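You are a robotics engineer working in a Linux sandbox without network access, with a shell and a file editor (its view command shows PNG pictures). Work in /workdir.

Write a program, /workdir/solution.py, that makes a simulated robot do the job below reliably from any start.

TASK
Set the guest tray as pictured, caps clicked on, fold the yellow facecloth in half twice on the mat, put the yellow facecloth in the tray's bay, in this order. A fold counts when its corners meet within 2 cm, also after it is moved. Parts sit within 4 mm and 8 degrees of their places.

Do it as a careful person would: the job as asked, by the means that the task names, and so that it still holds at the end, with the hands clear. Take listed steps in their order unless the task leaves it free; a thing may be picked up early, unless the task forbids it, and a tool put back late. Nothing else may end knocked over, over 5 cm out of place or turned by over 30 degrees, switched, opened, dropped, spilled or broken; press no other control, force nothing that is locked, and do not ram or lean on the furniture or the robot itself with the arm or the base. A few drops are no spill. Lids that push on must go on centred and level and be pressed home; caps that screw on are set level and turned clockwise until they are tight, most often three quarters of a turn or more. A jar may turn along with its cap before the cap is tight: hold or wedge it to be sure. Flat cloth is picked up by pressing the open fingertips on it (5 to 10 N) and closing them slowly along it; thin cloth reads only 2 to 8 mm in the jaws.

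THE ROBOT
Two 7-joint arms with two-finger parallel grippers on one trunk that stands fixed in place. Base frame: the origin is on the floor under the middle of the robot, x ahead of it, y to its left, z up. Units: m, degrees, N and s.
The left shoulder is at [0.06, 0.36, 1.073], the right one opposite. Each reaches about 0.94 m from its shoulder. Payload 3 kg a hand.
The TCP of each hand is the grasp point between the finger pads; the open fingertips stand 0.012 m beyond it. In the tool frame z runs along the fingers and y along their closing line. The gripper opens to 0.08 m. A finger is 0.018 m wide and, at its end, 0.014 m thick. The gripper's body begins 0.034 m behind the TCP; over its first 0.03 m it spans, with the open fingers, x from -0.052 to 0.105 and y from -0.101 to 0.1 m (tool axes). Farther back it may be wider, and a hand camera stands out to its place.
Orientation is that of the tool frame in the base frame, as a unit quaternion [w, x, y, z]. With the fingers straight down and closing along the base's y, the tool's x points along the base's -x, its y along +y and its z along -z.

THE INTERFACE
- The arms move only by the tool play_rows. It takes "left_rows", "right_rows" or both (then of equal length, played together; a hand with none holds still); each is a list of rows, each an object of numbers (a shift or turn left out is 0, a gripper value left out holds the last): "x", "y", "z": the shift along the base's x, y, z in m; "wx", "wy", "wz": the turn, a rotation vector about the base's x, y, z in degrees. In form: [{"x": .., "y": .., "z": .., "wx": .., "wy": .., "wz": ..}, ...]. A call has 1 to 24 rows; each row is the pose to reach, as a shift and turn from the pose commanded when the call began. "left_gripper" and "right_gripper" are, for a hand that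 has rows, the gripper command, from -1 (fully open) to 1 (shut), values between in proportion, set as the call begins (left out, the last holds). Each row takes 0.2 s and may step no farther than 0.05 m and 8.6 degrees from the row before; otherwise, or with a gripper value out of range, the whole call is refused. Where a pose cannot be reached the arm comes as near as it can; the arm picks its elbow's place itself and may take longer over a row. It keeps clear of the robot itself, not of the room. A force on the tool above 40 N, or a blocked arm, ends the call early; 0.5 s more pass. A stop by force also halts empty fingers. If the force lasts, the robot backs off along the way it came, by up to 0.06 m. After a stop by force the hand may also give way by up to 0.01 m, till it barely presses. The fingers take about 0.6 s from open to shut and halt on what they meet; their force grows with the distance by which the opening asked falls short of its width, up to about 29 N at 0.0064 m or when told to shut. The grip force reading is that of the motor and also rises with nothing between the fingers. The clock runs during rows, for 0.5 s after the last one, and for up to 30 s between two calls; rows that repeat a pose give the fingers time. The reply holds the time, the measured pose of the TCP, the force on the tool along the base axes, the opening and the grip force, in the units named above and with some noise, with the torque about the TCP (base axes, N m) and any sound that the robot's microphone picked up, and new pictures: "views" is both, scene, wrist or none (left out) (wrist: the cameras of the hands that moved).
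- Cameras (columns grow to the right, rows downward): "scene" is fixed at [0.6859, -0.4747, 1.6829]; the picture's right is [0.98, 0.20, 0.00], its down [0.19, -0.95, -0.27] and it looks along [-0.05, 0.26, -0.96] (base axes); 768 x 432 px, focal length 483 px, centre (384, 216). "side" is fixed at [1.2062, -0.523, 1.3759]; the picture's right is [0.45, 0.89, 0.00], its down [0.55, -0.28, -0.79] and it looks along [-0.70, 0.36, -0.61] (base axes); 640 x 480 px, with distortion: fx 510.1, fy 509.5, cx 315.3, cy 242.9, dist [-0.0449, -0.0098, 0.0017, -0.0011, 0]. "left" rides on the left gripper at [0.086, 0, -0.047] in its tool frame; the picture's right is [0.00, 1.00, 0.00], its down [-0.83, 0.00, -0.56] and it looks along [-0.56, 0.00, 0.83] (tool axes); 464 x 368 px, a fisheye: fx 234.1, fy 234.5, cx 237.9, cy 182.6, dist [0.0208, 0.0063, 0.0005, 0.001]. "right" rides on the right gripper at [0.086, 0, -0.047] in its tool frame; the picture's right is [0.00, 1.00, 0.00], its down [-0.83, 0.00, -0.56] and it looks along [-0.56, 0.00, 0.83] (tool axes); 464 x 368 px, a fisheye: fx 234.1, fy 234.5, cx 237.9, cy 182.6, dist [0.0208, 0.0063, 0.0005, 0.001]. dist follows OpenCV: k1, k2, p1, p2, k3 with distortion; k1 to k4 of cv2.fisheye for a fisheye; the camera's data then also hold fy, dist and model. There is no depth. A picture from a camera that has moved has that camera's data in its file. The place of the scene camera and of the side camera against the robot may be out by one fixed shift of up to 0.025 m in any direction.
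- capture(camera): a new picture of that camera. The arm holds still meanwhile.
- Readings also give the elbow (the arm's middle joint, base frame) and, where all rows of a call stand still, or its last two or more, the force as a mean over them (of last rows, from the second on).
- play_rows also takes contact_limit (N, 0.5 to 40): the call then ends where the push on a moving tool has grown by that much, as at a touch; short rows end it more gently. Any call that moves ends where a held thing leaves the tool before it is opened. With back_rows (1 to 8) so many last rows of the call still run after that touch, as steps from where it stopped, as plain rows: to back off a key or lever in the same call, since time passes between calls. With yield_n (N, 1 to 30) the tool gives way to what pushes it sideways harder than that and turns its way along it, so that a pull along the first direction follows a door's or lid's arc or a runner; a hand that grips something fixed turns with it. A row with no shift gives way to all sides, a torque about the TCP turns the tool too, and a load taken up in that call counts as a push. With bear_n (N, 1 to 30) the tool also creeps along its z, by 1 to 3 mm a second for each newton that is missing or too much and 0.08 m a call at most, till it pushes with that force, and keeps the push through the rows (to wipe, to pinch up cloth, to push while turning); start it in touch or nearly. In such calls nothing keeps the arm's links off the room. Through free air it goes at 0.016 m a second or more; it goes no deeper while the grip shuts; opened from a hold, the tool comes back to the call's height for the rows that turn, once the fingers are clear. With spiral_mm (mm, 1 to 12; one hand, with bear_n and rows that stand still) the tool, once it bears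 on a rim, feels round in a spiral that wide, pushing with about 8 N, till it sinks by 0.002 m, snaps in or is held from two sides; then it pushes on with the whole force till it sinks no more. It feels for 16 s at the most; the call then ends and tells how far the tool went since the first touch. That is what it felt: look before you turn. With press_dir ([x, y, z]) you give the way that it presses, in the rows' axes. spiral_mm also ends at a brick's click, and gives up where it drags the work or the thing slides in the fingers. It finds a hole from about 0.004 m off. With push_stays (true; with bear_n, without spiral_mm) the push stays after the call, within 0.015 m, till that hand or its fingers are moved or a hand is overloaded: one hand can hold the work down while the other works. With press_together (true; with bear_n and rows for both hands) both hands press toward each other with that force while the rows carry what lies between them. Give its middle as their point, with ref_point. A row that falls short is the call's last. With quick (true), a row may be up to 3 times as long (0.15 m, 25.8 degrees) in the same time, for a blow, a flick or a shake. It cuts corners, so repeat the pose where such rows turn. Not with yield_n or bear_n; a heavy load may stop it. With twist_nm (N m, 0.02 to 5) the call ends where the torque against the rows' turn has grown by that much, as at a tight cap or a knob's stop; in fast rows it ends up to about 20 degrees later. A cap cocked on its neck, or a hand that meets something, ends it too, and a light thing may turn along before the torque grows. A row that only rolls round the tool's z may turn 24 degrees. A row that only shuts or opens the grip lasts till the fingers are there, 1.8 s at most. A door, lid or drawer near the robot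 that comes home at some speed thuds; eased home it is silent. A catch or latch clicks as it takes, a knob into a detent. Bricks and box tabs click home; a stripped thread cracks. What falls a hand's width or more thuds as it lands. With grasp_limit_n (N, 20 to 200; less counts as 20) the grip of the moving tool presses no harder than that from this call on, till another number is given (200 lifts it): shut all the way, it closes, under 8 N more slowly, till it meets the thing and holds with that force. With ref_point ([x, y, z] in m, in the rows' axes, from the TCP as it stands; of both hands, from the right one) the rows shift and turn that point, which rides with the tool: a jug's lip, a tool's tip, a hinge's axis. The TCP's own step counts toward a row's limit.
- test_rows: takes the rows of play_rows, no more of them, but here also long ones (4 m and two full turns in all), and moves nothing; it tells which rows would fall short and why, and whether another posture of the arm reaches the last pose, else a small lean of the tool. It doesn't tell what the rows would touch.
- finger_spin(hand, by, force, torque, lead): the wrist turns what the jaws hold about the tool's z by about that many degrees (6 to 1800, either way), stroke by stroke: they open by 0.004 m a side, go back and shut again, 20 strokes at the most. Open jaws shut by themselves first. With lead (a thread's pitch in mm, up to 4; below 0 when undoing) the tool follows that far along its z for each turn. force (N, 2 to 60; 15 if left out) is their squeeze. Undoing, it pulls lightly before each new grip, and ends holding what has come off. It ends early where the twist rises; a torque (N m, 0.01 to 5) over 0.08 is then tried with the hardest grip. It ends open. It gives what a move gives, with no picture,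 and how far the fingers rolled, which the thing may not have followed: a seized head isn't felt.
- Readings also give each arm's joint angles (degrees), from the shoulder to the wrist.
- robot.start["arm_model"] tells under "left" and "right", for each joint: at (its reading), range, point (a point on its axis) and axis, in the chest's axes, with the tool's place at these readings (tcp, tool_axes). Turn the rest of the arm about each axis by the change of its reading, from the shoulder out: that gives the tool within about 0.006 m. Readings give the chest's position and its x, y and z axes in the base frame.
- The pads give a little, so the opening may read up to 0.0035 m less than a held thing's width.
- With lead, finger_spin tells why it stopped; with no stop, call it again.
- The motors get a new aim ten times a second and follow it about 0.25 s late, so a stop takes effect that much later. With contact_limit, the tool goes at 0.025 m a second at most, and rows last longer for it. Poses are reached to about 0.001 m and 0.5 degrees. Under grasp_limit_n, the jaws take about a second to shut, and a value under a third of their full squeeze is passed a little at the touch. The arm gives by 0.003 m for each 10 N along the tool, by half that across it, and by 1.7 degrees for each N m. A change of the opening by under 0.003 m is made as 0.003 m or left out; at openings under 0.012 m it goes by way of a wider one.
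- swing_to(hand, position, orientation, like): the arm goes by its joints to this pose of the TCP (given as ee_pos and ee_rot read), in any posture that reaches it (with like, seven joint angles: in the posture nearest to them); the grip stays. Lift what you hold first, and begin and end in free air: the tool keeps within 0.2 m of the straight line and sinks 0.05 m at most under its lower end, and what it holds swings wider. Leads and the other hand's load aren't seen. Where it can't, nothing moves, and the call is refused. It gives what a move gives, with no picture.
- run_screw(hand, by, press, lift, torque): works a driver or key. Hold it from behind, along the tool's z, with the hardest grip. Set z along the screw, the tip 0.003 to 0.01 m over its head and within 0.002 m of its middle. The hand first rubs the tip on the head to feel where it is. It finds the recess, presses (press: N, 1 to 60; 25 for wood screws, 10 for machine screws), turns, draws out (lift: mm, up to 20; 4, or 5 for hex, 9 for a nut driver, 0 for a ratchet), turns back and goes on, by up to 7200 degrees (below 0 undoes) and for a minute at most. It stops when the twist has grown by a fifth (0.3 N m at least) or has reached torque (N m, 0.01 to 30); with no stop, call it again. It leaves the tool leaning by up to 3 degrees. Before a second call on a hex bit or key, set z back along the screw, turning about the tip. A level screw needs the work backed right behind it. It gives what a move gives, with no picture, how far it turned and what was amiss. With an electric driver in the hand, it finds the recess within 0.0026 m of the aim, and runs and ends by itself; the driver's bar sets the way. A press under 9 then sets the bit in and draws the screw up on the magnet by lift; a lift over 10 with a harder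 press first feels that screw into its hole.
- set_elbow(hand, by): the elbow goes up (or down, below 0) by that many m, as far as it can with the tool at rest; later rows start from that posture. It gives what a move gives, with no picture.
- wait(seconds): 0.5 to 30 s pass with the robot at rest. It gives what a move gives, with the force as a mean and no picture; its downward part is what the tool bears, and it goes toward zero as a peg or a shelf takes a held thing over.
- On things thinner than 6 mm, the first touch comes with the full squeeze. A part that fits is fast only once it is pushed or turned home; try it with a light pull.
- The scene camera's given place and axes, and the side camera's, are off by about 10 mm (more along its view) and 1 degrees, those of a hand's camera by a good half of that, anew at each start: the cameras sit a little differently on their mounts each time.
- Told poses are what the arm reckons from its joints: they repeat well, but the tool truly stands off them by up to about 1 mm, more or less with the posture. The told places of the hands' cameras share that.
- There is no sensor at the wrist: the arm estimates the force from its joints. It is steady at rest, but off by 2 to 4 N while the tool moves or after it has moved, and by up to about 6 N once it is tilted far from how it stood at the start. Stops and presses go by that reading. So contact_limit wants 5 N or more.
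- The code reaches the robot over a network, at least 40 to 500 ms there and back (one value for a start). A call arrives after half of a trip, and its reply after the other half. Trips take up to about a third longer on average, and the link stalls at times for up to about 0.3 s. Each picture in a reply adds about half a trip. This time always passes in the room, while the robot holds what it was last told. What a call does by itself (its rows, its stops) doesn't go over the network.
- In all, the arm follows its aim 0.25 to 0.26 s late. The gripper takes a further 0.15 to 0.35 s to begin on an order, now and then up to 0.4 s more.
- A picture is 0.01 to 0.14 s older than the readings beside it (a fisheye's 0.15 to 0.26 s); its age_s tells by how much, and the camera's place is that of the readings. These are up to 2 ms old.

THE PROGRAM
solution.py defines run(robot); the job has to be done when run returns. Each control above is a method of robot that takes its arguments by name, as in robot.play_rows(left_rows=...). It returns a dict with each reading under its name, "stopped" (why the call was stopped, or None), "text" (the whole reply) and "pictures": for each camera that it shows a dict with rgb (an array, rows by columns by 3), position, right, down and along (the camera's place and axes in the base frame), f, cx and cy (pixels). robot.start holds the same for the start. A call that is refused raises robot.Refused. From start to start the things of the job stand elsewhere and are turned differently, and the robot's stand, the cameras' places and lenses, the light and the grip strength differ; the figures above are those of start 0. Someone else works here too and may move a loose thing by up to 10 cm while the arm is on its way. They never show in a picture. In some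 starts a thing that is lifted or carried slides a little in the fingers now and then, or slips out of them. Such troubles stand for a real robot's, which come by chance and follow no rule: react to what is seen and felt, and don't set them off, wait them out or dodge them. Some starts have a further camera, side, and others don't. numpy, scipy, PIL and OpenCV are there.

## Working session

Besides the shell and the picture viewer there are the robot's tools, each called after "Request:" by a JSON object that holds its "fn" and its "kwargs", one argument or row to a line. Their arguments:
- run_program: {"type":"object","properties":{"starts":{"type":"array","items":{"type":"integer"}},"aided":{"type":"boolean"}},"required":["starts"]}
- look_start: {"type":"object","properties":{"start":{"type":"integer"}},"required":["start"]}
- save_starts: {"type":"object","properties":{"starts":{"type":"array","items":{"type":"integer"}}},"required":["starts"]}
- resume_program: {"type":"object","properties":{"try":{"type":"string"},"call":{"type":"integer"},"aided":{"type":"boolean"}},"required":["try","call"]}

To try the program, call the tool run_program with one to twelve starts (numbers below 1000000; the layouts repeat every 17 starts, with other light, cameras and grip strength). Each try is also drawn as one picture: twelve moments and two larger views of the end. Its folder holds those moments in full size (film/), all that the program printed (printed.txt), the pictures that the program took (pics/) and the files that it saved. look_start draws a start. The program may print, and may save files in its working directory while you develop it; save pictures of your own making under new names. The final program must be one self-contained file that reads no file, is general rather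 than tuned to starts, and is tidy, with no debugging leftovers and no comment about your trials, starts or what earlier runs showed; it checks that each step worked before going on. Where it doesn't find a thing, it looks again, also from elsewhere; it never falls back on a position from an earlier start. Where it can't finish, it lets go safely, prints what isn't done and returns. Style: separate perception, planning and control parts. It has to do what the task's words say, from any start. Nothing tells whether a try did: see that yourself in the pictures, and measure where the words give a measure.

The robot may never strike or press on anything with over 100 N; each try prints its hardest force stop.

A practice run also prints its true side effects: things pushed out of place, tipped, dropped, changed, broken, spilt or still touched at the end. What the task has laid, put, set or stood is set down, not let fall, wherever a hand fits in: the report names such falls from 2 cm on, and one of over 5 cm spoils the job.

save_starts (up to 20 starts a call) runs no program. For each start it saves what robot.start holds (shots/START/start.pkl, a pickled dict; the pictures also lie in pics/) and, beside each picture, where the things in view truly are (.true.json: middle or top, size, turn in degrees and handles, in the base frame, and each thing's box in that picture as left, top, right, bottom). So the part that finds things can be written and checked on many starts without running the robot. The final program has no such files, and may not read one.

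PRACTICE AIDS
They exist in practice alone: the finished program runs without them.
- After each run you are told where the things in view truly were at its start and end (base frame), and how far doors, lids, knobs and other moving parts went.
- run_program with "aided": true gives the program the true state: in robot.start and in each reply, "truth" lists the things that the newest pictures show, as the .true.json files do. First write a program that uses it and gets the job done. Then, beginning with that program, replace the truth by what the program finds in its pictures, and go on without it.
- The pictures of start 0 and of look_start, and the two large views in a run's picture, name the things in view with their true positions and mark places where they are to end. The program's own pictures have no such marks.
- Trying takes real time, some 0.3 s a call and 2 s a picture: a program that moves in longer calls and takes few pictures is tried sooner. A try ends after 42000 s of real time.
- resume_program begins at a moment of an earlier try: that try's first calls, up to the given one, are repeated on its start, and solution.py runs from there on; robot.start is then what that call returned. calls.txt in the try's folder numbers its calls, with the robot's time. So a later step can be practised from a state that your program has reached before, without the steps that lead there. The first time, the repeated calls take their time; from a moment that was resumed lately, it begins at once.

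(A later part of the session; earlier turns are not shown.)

```bash
cd /workdir && cat src/d_cloth.py; for k in 141 143 147; do ls runs/065_start$k/pics/*.png | tail -8 | sed 's/.*\///; s/_.*//' | tr '\n' ' '; echo; done
```

```text
# ======================================================================================
# Perception: the cloth
# ======================================================================================

CLOTH_SIDE, CLOTH_THICKNESS, FLAP_LENGTH = 0.25, 0.006, 0.1235
LAYER_STEP, STRIPE_TINT, CORNER_WEAR = 0.0095, 0.7, (0.0025, 0.001)
CLOTH_CHART = Chart((-0.3, -0.3), (0.42, 0.26), 0.001)


@dataclass
class Tip:
    """A point that stands out of the cloth's outline; its merit tells how like a true corner it is."""
    xy: np.ndarray
    inward: float
    merit: float
    index: int


@dataclass
class Corner:
    """Where the layers of a fold end, on one side of its open edge; the axes point out of that edge and out of that side.

    The ends are the corners that show in the outline. Those under are reckoned to lie there, the bottom one first.
    """
    axes: np.ndarray
    top: np.ndarray
    ends: np.ndarray
    under: np.ndarray = None

    @property
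    def stacked(self):
        return np.vstack([self.under, self.top])

    @property
    def overhang(self):
        return np.max((self.top - self.under) @ self.axes[1])

    @property
    def gap(self):
        """How far the corners lie apart."""
        points = np.vstack([self.stacked, self.ends])
        return np.linalg.norm(points[:, None] - points, axis=2).max()


class ClothSight:
    """The cloth as seen from straight above."""

    def __init__(self, view, z=0.009):
        self.view, self.z = view, z
        yellow = cv2.dilate(cloth_mask(view).astype(np.uint8), disc(2))
        near = cv2.dilate(yellow, disc(8))
        on_mat = silhouette(view, resample(rectangle(*MAT_HALF - 0.006, MAT_TOP), 0.02))
        redness, yellowness = np.moveaxis(view.chroma - view.grey, 2, 0)
        not_green = ((redness > -0.05) & (view.light + yellowness > np.percentile(view.light, 70) - 0.6)) | (view.light > 5.4)
        body = cv2.morphologyEx(np.where(on_mat, near * not_green, yellow), cv2.MORPH_OPEN, disc(1)) > 0
        self.mask = cv2.erode((CLOTH_CHART.of(view, body, z) > 0.5).astype(np.uint8), disc(3)) > 0
        pale = cv2.morphologyEx((body & (view.likeness("yellow") < 0.45)).astype(np.uint8), cv2.MORPH_OPEN, disc(2))
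        self.stripes = CLOTH_CHART.of(view, pale, z) > 0.5
        self.area = self.mask.sum() * CLOTH_CHART.cell ** 2
        contours = cv2.findContours(self.mask.astype(np.uint8), cv2.RETR_EXTERNAL, cv2.CHAIN_APPROX_NONE)[0]
        self.outline = np.zeros((0, 2))
        if contours:
            cells = ndimage.gaussian_filter1d(max(contours, key=len)[::-1, 0].astype(float), 1.5, axis=0, mode="wrap")
            self.outline = resample(CLOTH_CHART.low + cells * CLOTH_CHART.cell, 0.003)

    def covers(self, xy):
        cells = np.moveaxis((np.asarray(xy) - CLOTH_CHART.low)[..., ::-1] / CLOTH_CHART.cell, -1, 0)
        return ndimage.map_coordinates(self.mask, cells, order=0)

    def _bend(self, span):
        """How sharply the outline turns at each point, taken over that span to either side."""
        step = round(span / length(self.outline[1] - self.outline[0]))
        before, after = self.outline - np.roll(self.outline, step, 0), np.roll(self.outline, -step, 0) - self.outline
        turn = np.arctan2(after[:, 1], after[:, 0]) - np.arctan2(before[:, 1], before[:, 0])
        return wrap(np.degrees(turn)), after - before

    @cached_property
    def tips(self):
        (sharp, _), (broad, inward) = self._bend(0.009), self._bend(0.03)
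        strength = sharp + broad
        stripes = CLOTH_CHART.xy[self.stripes]
        tips = []
        for k in np.flatnonzero((strength == ndimage.maximum_filter1d(strength, 15, mode="wrap")) & (broad > 25)):
            reach = np.linalg.norm(stripes - self.outline[k], axis=1)
            striped = min(np.sum((reach > 0.02) & (reach < 0.055)) / 400, 1) - min(np.sum(reach < 0.015) / 60, 1)
            merit = min(sharp[k], 85) / 85 + min(broad[k], 90) / 90 + 0.6 * striped - 1.5
            tips.append(Tip(self.outline[k], heading(inward[k]), merit, k))
        return tips

    def promise(self, tip, other):
        """How likely two tips are the ends of one edge of the cloth."""
        steps = abs(wrap(tip.index - other.index, 0, len(self.outline)))
        run = steps * np.linalg.norm(np.diff(self.outline, axis=0), axis=1).mean()
        too_far = np.clip((length(tip.xy - other.xy) - CLOTH_SIDE - 0.01) / 0.03, 0, 1)
        return tip.merit + other.merit - 1.3 * min(abs(run - CLOTH_SIDE) / 0.04, 1) - 3 * too_far

    def edges(self, way):
        """The corners of the edge that faces away from that heading and of the one that faces it, each left to right."""
        back_to_front = self.corners[np.argsort(self.corners @ direction(way))].reshape(2, 2, 2)
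        return np.array([edge[np.argsort(edge @ direction(way - 90))] for edge in back_to_front])

    def is_whole(self):
        """Whether all of the outline lies within the picture."""
        return len(self.outline) and self.view.shows(np.column_stack([self.outline, np.full(len(self.outline), self.z)]), 8).all()

    def is_folded(self, stack, way):
        """Whether the outline is the rectangle of that stack, with its open edge toward a heading."""
        box = np.prod(cv2.minAreaRect(self.outline.astype(np.float32))[1])
        width = np.ptp(self.outline @ direction(heading(np.diff(self.edges(way), axis=0).sum((0, 1))) + 90))
        return (0.93 < stack.layers * self.area / CLOTH_SIDE ** 2 < 1.3 and self.area > 0.83 * box
                and -0.007 < width - 2 * CLOTH_SIDE / stack.layers < 0.034)

    def is_flat(self, pucker):
        """Whether all four corners lie out; the sides may be puckered by so much."""
        corners = self.corners
        sides, diagonals = (np.linalg.norm(corners - np.roll(corners, k, 0), axis=1) for k in (1, 2))
        return (self.area > 0.93 * CLOTH_SIDE * (CLOTH_SIDE - pucker) and np.abs(sides - CLOTH_SIDE).max() < 0.013 + pucker
                and diagonals.min() > np.sqrt(2) * CLOTH_SIDE - 0.02)

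    @cached_property
    def middle(self):
        """The spot that lies deepest within the outline."""
        depth = cv2.distanceTransform(self.mask.astype(np.uint8), cv2.DIST_L2, 3)
        return CLOTH_CHART.xy[np.unravel_index(np.argmax(depth), depth.shape)]

    @cached_property
    def corners(self):
        """The corners of the largest quadrilateral in the outline, anticlockwise."""
        hull = cv2.convexHull(self.outline.astype(np.float32))[:, 0]
        box = cv2.boxPoints(cv2.minAreaRect(hull))
        middle = box.mean(0)
        return np.array([hull[np.argmax((hull - middle) @ (corner - middle))] for corner in box], float)

    def corner(self, way, turn, close):
        """The corner on the side at that turn from the open edge, which faces toward a heading. The view is from close by."""
        back, front = self.edges(way + turn)[1][::np.sign(turn)]
        axes = direction(heading(front - back) + np.array([0, turn]))
        rim = self.outline[np.linalg.norm(self.outline - front, axis=1) < 0.05]
        ends = rim[np.argmax(rim @ (direction(np.arange(25, 66, 10)) @ axes).T, axis=0)] + CORNER_WEAR @ axes
        top = (ends @ axes.T).max(0) @ axes
        for inset in (0.014, 0.003):
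            for along, across in (axes, axes[::-1]):
                top = top + self._top_edge(close, top - inset * across, along, -across) * along
        return Corner(axes, top, ends)

    def bottom(self, corner):
        """Where the bottom layer ends, as seen from over the fold's back: it has what the top one lacks of its length."""
        reach, across = np.arange(0.06, 0.2, 0.001), np.arange(0.01, 0.036, 0.001)
        covered = self.covers(corner.top - reach[:, None, None] * corner.axes[0] - across[:, None] * corner.axes[1]).mean(axis=1)
        ahead, aside = np.max((corner.ends - corner.top) @ corner.axes.T, axis=0)
        self.debug = reach[covered > 0.3].max(initial=0.0)
        return corner.top + [[min(1.15 * (FLAP_LENGTH - reach[covered > 0.3].max(initial=0.0)), ahead), aside]] @ corner.axes

    def _top_edge(self, view, spot, outward, inward):
        """How far outward from a spot the top layer ends: at the first step down in brightness, in a band that lies inward of it."""
        along, across = np.arange(-0.05, 0.05, 0.0005), np.arange(0.0, 0.03, 0.0005)
        band = spot + along[:, None, None] * outward + across[:, None] * inward
        last = along[self.covers(band[:, :30]).any(axis=1)].max(initial=along[0])
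        pixels = view.project(with_height(band, self.z + CLOTH_THICKNESS))
        red, blue = (view.sample(np.log(view.rgb[..., channel] + 4.0), pixels, 0) for channel in (0, 2))
        pale = ndimage.gaussian_filter(red - blue, 2) - view.grey.sum() < STRIPE_TINT
        plain = ~ndimage.binary_dilation(pale & (along < last - 0.003)[:, None], iterations=4)
        fall = -ndimage.gaussian_filter1d(red, 1.5, axis=0, order=1)
        slants = np.linspace(-0.45, 0.45, 19)
        by_slant = np.array([self._steps(fall, plain, slant) for slant in slants])
        steps = by_slant.max(0) * (along < last + 0.002)
        peaks = np.flatnonzero((steps > LAYER_STEP) & (steps == ndimage.maximum_filter1d(steps, 11)))
        return min([last, *(along[k] - slants[np.argmax(by_slant[:, k])] * across.mean() for k in peaks[:1])])

    @staticmethod
    def _steps(fall, plain, slant):
        """How sharply the plain cloth in a band darkens at each point of its length, across lines with that slant."""
        rows, columns = np.indices(fall.shape)
        total, share = (ndimage.map_coordinates(1.0 * image, [rows + slant * (columns - columns.mean()), columns], order=1).mean(1)
                        for image in (fall.clip(-0.025, 0.025) * plain, plain))
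        profile = total / np.sqrt(share + 0.05)
        return profile - ndimage.median_filter(profile, 21).clip(0)
525 527 536 538 540 549 551 553 
561 564 575 577 579 590 592 594 
515 519 536 538 540 550 552 554 
```

```bash
cd /workdir && ls && cmp solution.py /tmp/final065.py && wc solution.py && cat a52.py | head -60
```

```text
__pycache__
a10.py
a11.py
a12.py
a13.py
a14.py
a15.py
a16.py
a17.py
a18.py
a19.py
a20.py
a21.py
a22.py
a23.py
a24.py
a25.py
a26.py
a27.py
a28.py
a29.py
a30.py
a31.py
a32.py
a33.py
a34.py
a35.py
a36.py
a37.py
a38.py
a39.py
a40.py
a41.py
a42.py
a43.py
a44.py
a45.py
a46.py
a47.py
a48.py
a49.py
a50.py
a51.py
a52.py
an1.py
an2.py
an3.py
an4.py
an5.py
an6.py
an7.py
an8.py
an9.py
ba.py
build.py
cal.py
cam.py
ce.py
clo.py
cn.py
cs.py
dev.py
e1.py
e10.py
e11.py
e12.py
e13.py
e2.py
e3.py
e4.py
e5.py
e6.py
e7.py
e8.py
e9.py
ed.py
elb.py
exp
f2.py
f3.py
fm.py
lg.py
lg.sh
lib.py
looks.py
lp.py
mont.py
ob.py
off.py
oldlib.py
pairs.py
pic.py
pics
pp.py
py
res.sh
rg.py
rp.py
runs
sh.py
shots
smoke.py
smoke2.py
smoke3.py
smoke4.py
smoke5.py
smoke6.py
smoke7.py
snaps.py
solution.py
src
st.py
start0
tr.py
ts.py
tum.py
unused.py
v
xlib.py
  2635  15644 135099 solution.py
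import numpy as np,itertools
C={138:[[0.626,-0.024,0.751],[0.631,-0.027,0.769],[0.617,-0.03,0.761],[0.623,-0.025,0.758]],
139:[[0.706,-0.176,0.765],[0.704,-0.18,0.759],[0.705,-0.179,0.751],[0.719,-0.184,0.776]],
140:[[0.627,0.019,0.751],[0.635,0.022,0.769],[0.62,0.018,0.764],[0.624,0.022,0.759]],
141:[[0.603,-0.032,0.762],[0.606,-0.033,0.77],[0.593,-0.042,0.765],[0.614,-0.04,0.759]],
142:[[0.708,-0.172,0.755],[0.705,-0.17,0.761],[0.715,-0.181,0.771],[0.714,-0.175,0.751]],
143:[[0.604,0.032,0.751],[0.616,0.024,0.768],[0.609,0.018,0.762],[0.619,0.011,0.757]],
144:[[0.62,0.072,0.761],[0.638,0.076,0.77],[0.628,0.074,0.752],[0.625,0.07,0.756]],
145:[[0.761,-0.1,0.751],[0.76,-0.112,0.771],[0.758,-0.102,0.762],[0.762,-0.103,0.757]],
146:[[0.695,-0.173,0.763],[0.695,-0.18,0.757],[0.702,-0.177,0.751],[0.701,-0.182,0.772]],
147:[[0.752,-0.107,0.763],[0.756,-0.109,0.757],[0.757,-0.111,0.751],[0.758,-0.112,0.777]],
148:[[0.757,-0.101,0.765],[0.765,-0.106,0.77],[0.764,-0.098,0.753],[0.762,-0.109,0.758]],
149:[[0.786,-0.109,0.751],[0.781,-0.107,0.756],[0.775,-0.105,0.762],[0.789,-0.113,0.768]]}
for k,c in C.items():
    c=np.array(c)*1e3; d=lambda i,j,n:np.linalg.norm((c[i]-c[j])[:n])
    adj=[(0,1),(1,3),(3,2),(2,0)]
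    print(k,'all xy %.1f 3D %.1f'%tuple(max(d(i,j,n) for i,j in itertools.combinations(range(4),2)) for n in (2,3)),'pairs xy',{f'{i}{j}':round(d(i,j,2)) for i,j in itertools.combinations(range(4),2)},'z',c[:,2]-748)
```

```bash
cd /workdir && cat src/i_cloth.py
```

```text
# ======================================================================================
# The job: spreading and folding the cloth
# ======================================================================================

EMPTY_WIDTH, CLOTH_GRIP = 0.0015, 29
PINCH_DRAG = np.array([[0.011, -0.003], [0.011, 0.002]])
SLIDE_PRESS, SLIDES = 6, 2
ROUNDS, LENIENCE, OVERHANG = 16, 0.0001, 0.0065


class Folder:
    """Opens the heap of cloth out on the mat, folds it twice and lays it in the bay."""

    def __init__(self, worker):
        self.worker, self.rig, self.scene = worker, worker.rig, worker.scene
        self.planner = ClothPlanner(self.scene, {side: Arm(self.rig.shoulder(side), side) for side in HANDED}, left_rest(self.rig))
        self.lenience, self.corners = 0.0, []

    def follow(self, stations, **options):
        """Take the hands through the stations. Returns why they stopped, or None."""
        return self.rig.move_both(self.planner.routes(stations), **options)

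    def can(self, poses, stations):
        """Whether the hands can get to a pinch and go on through these stations."""
        stations = self.planner.approach(poses) + stations
        return self.planner.is_clear(stations) and self.rig.can(self.planner.routes(stations))

    def look(self, spot=LAY_TO[:2] + [0.09, 0], height=0.35, yaw=None, z=0.009):
        """The whole cloth, from straight above that spot or else from higher up."""
        for spot, height, yaw in ((spot, height, yaw), (spot, 0.42, None), ((0.15, -0.03), 0.42, 10), ((-0.05, -0.1), 0.42, 130)):
            yaw = self.worker.arm.outward(np.array(spot)) + 50 if yaw is None else yaw
            view = self.worker.look_overhead(spot, height, yaw)
            if self.scene.see_cloth(view) and (sight := ClothSight(view, z)).is_whole():
                return sight
        raise Trouble("the cloth was not found")

    def pinch(self, poses, nip, above=0.004):
        """Come down to just above the poses, press the open fingertips on the cloth and shut them.

        Returns False if the way was blocked.
        """
        over = self.planner.routes(self.planner.approach(poses)[:-1])
        if self.worker.go(over["right"][0], nip.opening):
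            return False
        if len(poses) == 2:
            self.rig.straighten("right")
        if ((len(poses) == 2 and self.rig.move("left", over["left"][-1], opening=nip.opening))
                or self.rig.move_both({side: [at_height(poses[side], 0.085)] for side in poses})
                or self.rig.move_both({side: [raised(poses[side], above)] for side in poses}, step=0.015)):
            return False
        return self.press_and_shut(poses, above + nip.layers * 0.004, nip)

    def press_and_shut(self, sides, depth, nip):
        if not self.rig.bear(sides, depth, nip.press):
            return False
        if nip.sweep:
            start = self.worker.pose
            end = start + pose(nip.sweep * direction(start[3] + 90 * np.sign(start[5])), 0, 0)
            self.rig.play({HAND: line(start, end, 4)}, {HAND: 0.0}, bear_n=nip.press, grasp_limit_n=CLOTH_GRIP)
        if nip.hover:
            self.rig.ease({side: max(nip.hover - self.ground_gap(side, nip.opening), 0) for side in sides})
            self.rig.grip(sides, grasp_limit_n=CLOTH_GRIP)
        else:
            self.rig.stay(sides, 4 if nip.sweep else 8, 0.0, bear_n=nip.press, grasp_limit_n=CLOTH_GRIP)
            self.rig.stay(sides, 1)
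        NOTE("pinched", *[(side, self.rig.width(side), round(float(self.rig.pose(side)[2]), 4)) for side in sides])
        return True

    def ground_gap(self, side, opening):
        """How far the fingertips would stay off the mat or the table if the cloth did not bear them up."""
        tips = hand_corners(self.rig.pose(side), opening)[0]
        return tips[:, 2].min() - self.scene.ground(tips[:, :2]).max() - ARM_GIVE * max(self.rig.force(side)[2], 0)

    def pinch_again(self, poses, toward):
        """Let the hands that caught nothing pinch once more: wider, harder and a little nearer to a spot."""
        empty = [side for side in poses if not self.holds([side])]
        inward = {side: poses[side] + pose(0.007 * direction(heading(toward - poses[side][:2])), 0, 0) for side in empty}
        if not self.rig.move_both({side: [at_height(poses[side], 0.04), at_height(inward[side], 0.036)] for side in empty},
                                  {side: BUNCH.opening for side in empty}, hold=2):
            self.press_and_shut(empty, 0.02, BUNCH)

    def holds(self, sides):
        return all(EMPTY_WIDTH < self.rig.width(side) < 0.03 for side in sides)

    def release(self, sides, way=None):
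        """Let go and rise. Drawing the fingers off toward a heading unrolls the pinched hem."""
        self.rig.grip(sides, 0.03 if way is not None else 0.06)
        stations = [{side: self.rig.pose(side) for side in sides}]
        if way is not None:
            stations = [{side: now + pose(0.035 * direction(way), 0.008, 0) for side, now in stations[0].items()}]
        self.follow(stations + [{side: raised(now, 0.05) for side, now in stations[0].items()}], step=0.02)
        if len(sides) == 2:
            self.follow([{side: at_height(now, OVER_BOARD) for side, now in stations[0].items()}])
            rest_left_arm(self.rig)

    def spread(self):
        """Hang the cloth up and lay it down again until it lies flat. Returns how it is seen then."""
        released = None
        for attempt in range(30):
            NOTE("look", attempt)
            sight = self.look()
            CLOTH("sight", sight)
            if sight.is_flat(np.clip(0.0015 * (attempt - 7), 0, 0.015)) and box_distance(*sight.corners.T, MAT_HALF).max() < 0.015:
                if (plan := self.planner.folding(sight, FIRST_FOLD)) and self.can(*plan):
                    return sight
                NOTE("flat but no fold", plan is None)
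            released = self.open_out(sight, self.planner.opening_grips(sight, min(0.03 * attempt, 0.4), released))
        raise Trouble("the cloth would not lie flat")

    def open_out(self, sight, grips):
        """Take the first grip that the arms can manage, hang the cloth from it and lay it down across the mat.

        Returns the spots where two hands let go of it, or None.
        """
        poses = next((poses for poses in grips[:25] if self.can(poses, self.planner.hanging(poses))), None)
        if poses is None:
            return self.fetch(sight)
        NOTE("grip", *[(side, p.round(3).tolist()) for side, p in poses.items()])
        NOTE("rank", [g is poses for g in grips].index(True))
        if self.pinch(poses, LOOSE_TIP, 0.027) and not self.holds(poses):
            self.pinch_again(poses, sight.outline.mean(0))
        if not self.holds(poses):
            self.release(poses)
            return None
        self.follow(self.planner.hanging(poses))
        span = self.stretch() if len(poses) == 2 else None
        CLOTH("hang")
        self.follow(self.planner.laying(span), step=0.03)
        released = {side: self.rig.pose(side)[:2] for side in poses}
        self.release(poses, 180 if span else heading(np.subtract(LAY_TO_ONE, LAY_FROM_ONE)))
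        return released if span else None

    def fetch(self, sight):
        """Take the cloth by its middle and put it on the middle of the mat."""
        plan = self.planner.fetching(self.look(sight.middle, 0.3))
        if plan is None:
            raise Trouble("the cloth is out of reach")
        poses, stations = plan
        if self.pinch(poses, BUNCH, 0.025) and self.holds(poses):
            self.follow(stations, step=0.03)
        self.release(poses)

    def stretch(self):
        """Draw the hands apart until the cloth between them is taut. Returns the span at which it just sags."""
        def span():
            return length((self.rig.pose("left") - self.rig.pose("right"))[:2])

        self.follow(self.planner.stretching(span() + 0.004), step=0.004)
        self.follow(self.planner.stretching(EDGE_SPAN), step=0.005, contact_limit=6)
        NOTE("span", span(), self.rig.width("left"), self.rig.width("right"))
        return span() - 0.005

    def fold(self, sight, fold, unders, anchors=None):
        """Carry the flap over onto the corners that stay under it, and square it up. Returns how the cloth is seen then, or None."""
        plan = self.planner.folding(sight, fold, anchors)
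        if plan is None or not self.can(*plan):
            NOTE("no fold plan", plan is None)
            return None
        poses, arc = plan
        CLOTH("before")
        carried = self.pinch(poses, fold.nip) and self.holds(poses) and not self.follow(arc, step=0.02, hold=1)
        self.release(poses, fold.way if carried else None)
        return self.square_up(fold.stack, fold.way, sight.edges(fold.way)[1].mean(0), unders)

    def fold_twice(self, sight):
        """Fold the flat cloth, then lay the one pile of corners on the other. Returns how the cloth is seen then, or None.

        The top corner must not overhang those under it: towing adds to that, and it would not show in the bay.
        """
        if sight := self.fold(sight, FIRST_FOLD, (sight.edges(FIRST_FOLD.way)[1] + PINCH_DRAG)[:, None]):
            staying, going = (corner.stacked for corner in self.corners)
            sight = self.fold(sight, SECOND_FOLD, [staying], (going.mean(0), staying.mean(0)))
        return sight if sight and self.corners[0].overhang < OVERHANG else None

    def inspect(self, stack, way, edge, unders):
        """Find the corners of the stack. Returns how it is seen, or None if the cloth is not folded so."""
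        z = (stack.ground + 2 * stack.surface) / 3
        edge = edge + 0.035 * np.mean([direction(way + turn) for turn in stack.aims], axis=0)
        NOTE("inspect", stack.layers)
        behind = self.look(edge - 0.12 * direction(way), 0.27, way + 180, z) if unders is None else None
        sight = self.look(edge + 0.012 * direction(way), 0.27, way + 180, z)
        if not sight.is_folded(stack, way):
            return None
        self.corners = []
        for k, turn in enumerate(stack.aims):
            spot = sight.edges(way)[1][int(turn < 0)] + 0.028 * direction(way + turn / 2)
            self.worker.go(self.planner.close_look(spot, way + 180), FULL_OPENING)
            self.corners.append(corner := sight.corner(way, turn, self.worker.look()))
            corner.under = behind.bottom(corner) if behind else unders[k]
        return sight

    def square_up(self, stack, way, edge, unders=None):
        """Slide the top layer until the corners meet. The open edge lies about there, facing toward a heading.

        The corners that lie under the flap may be known. Returns how the cloth is seen then, or None if sliding does not help.
        """
        for slides_left in range(SLIDES, -1, -1):
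            sight = self.inspect(stack, way, edge, unders)
            CLOTH("stack", sight, self, stack, way)
            slides = list(stack.slides(self.corners)) if sight and slides_left else []
            if not slides:
                break
            for spot, shift in slides:
                self.slide(spot, shift, stack.surface)
        return sight if sight and max(corner.gap for corner in self.corners) < stack.fair + self.lenience else None

    def slide(self, xy, shift, surface):
        """Draw the top layer along under the shut fingertips."""
        hand_pose = self.planner.pinch(HAND, [pose(xy, surface + 0.008, yaw) for yaw in range(0, 360, 30)])[1]
        if hand_pose is None or self.worker.go(raised(hand_pose, 0.05), 0.0):
            return
        self.rig.move(HAND, raised(hand_pose, 0.002), step=0.012)
        self.rig.bear([HAND], 0.002, SLIDE_PRESS)
        NOTE("slide", shift, self.worker.pose[2] - surface, self.rig.force(HAND))
        self.rig.move(HAND, self.worker.pose + pose(shift, 0, 0), step=0.003, hold=1, bear_n=SLIDE_PRESS)
        self.worker.rise(0.04)

    def stow(self, sight):
        """Lay the folded cloth into the bay. Tells whether it lies there with its corners together."""
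        plan = self.planner.stowing(sight)
        if plan is None or not self.can(*plan):
            NOTE("no stow plan", plan is None)
            return False
        poses, stations = plan
        carried = self.pinch(poses, FOUR_LAYERS) and self.holds(poses) and not self.follow(stations, step=0.015)
        self.release(poses)
        sight = carried and self.square_up(STOWED, self.scene.tray.yaw + 180, self.scene.tray([-0.055, 0.01, 0])[:2])
        if sight:
            outline = self.scene.tray.local(np.column_stack([sight.outline, np.zeros(len(sight.outline))]))
            NOTE("in bay", outline.min(0), outline.max(0))
        return bool(sight) and np.abs(outline[:, :2]).max() < TRAY_HALF_WIDTH + 0.003

    def fold_and_stow(self):
        """Do both folds and stow the cloth, beginning afresh whenever a step has spoilt it."""
        for self.lenience in LENIENCE * np.arange(ROUNDS):
            NOTE("round")
            sight = self.fold_twice(self.spread())
            if sight and self.stow(sight):
                return
        raise Trouble("the cloth is not folded and in the bay")
```

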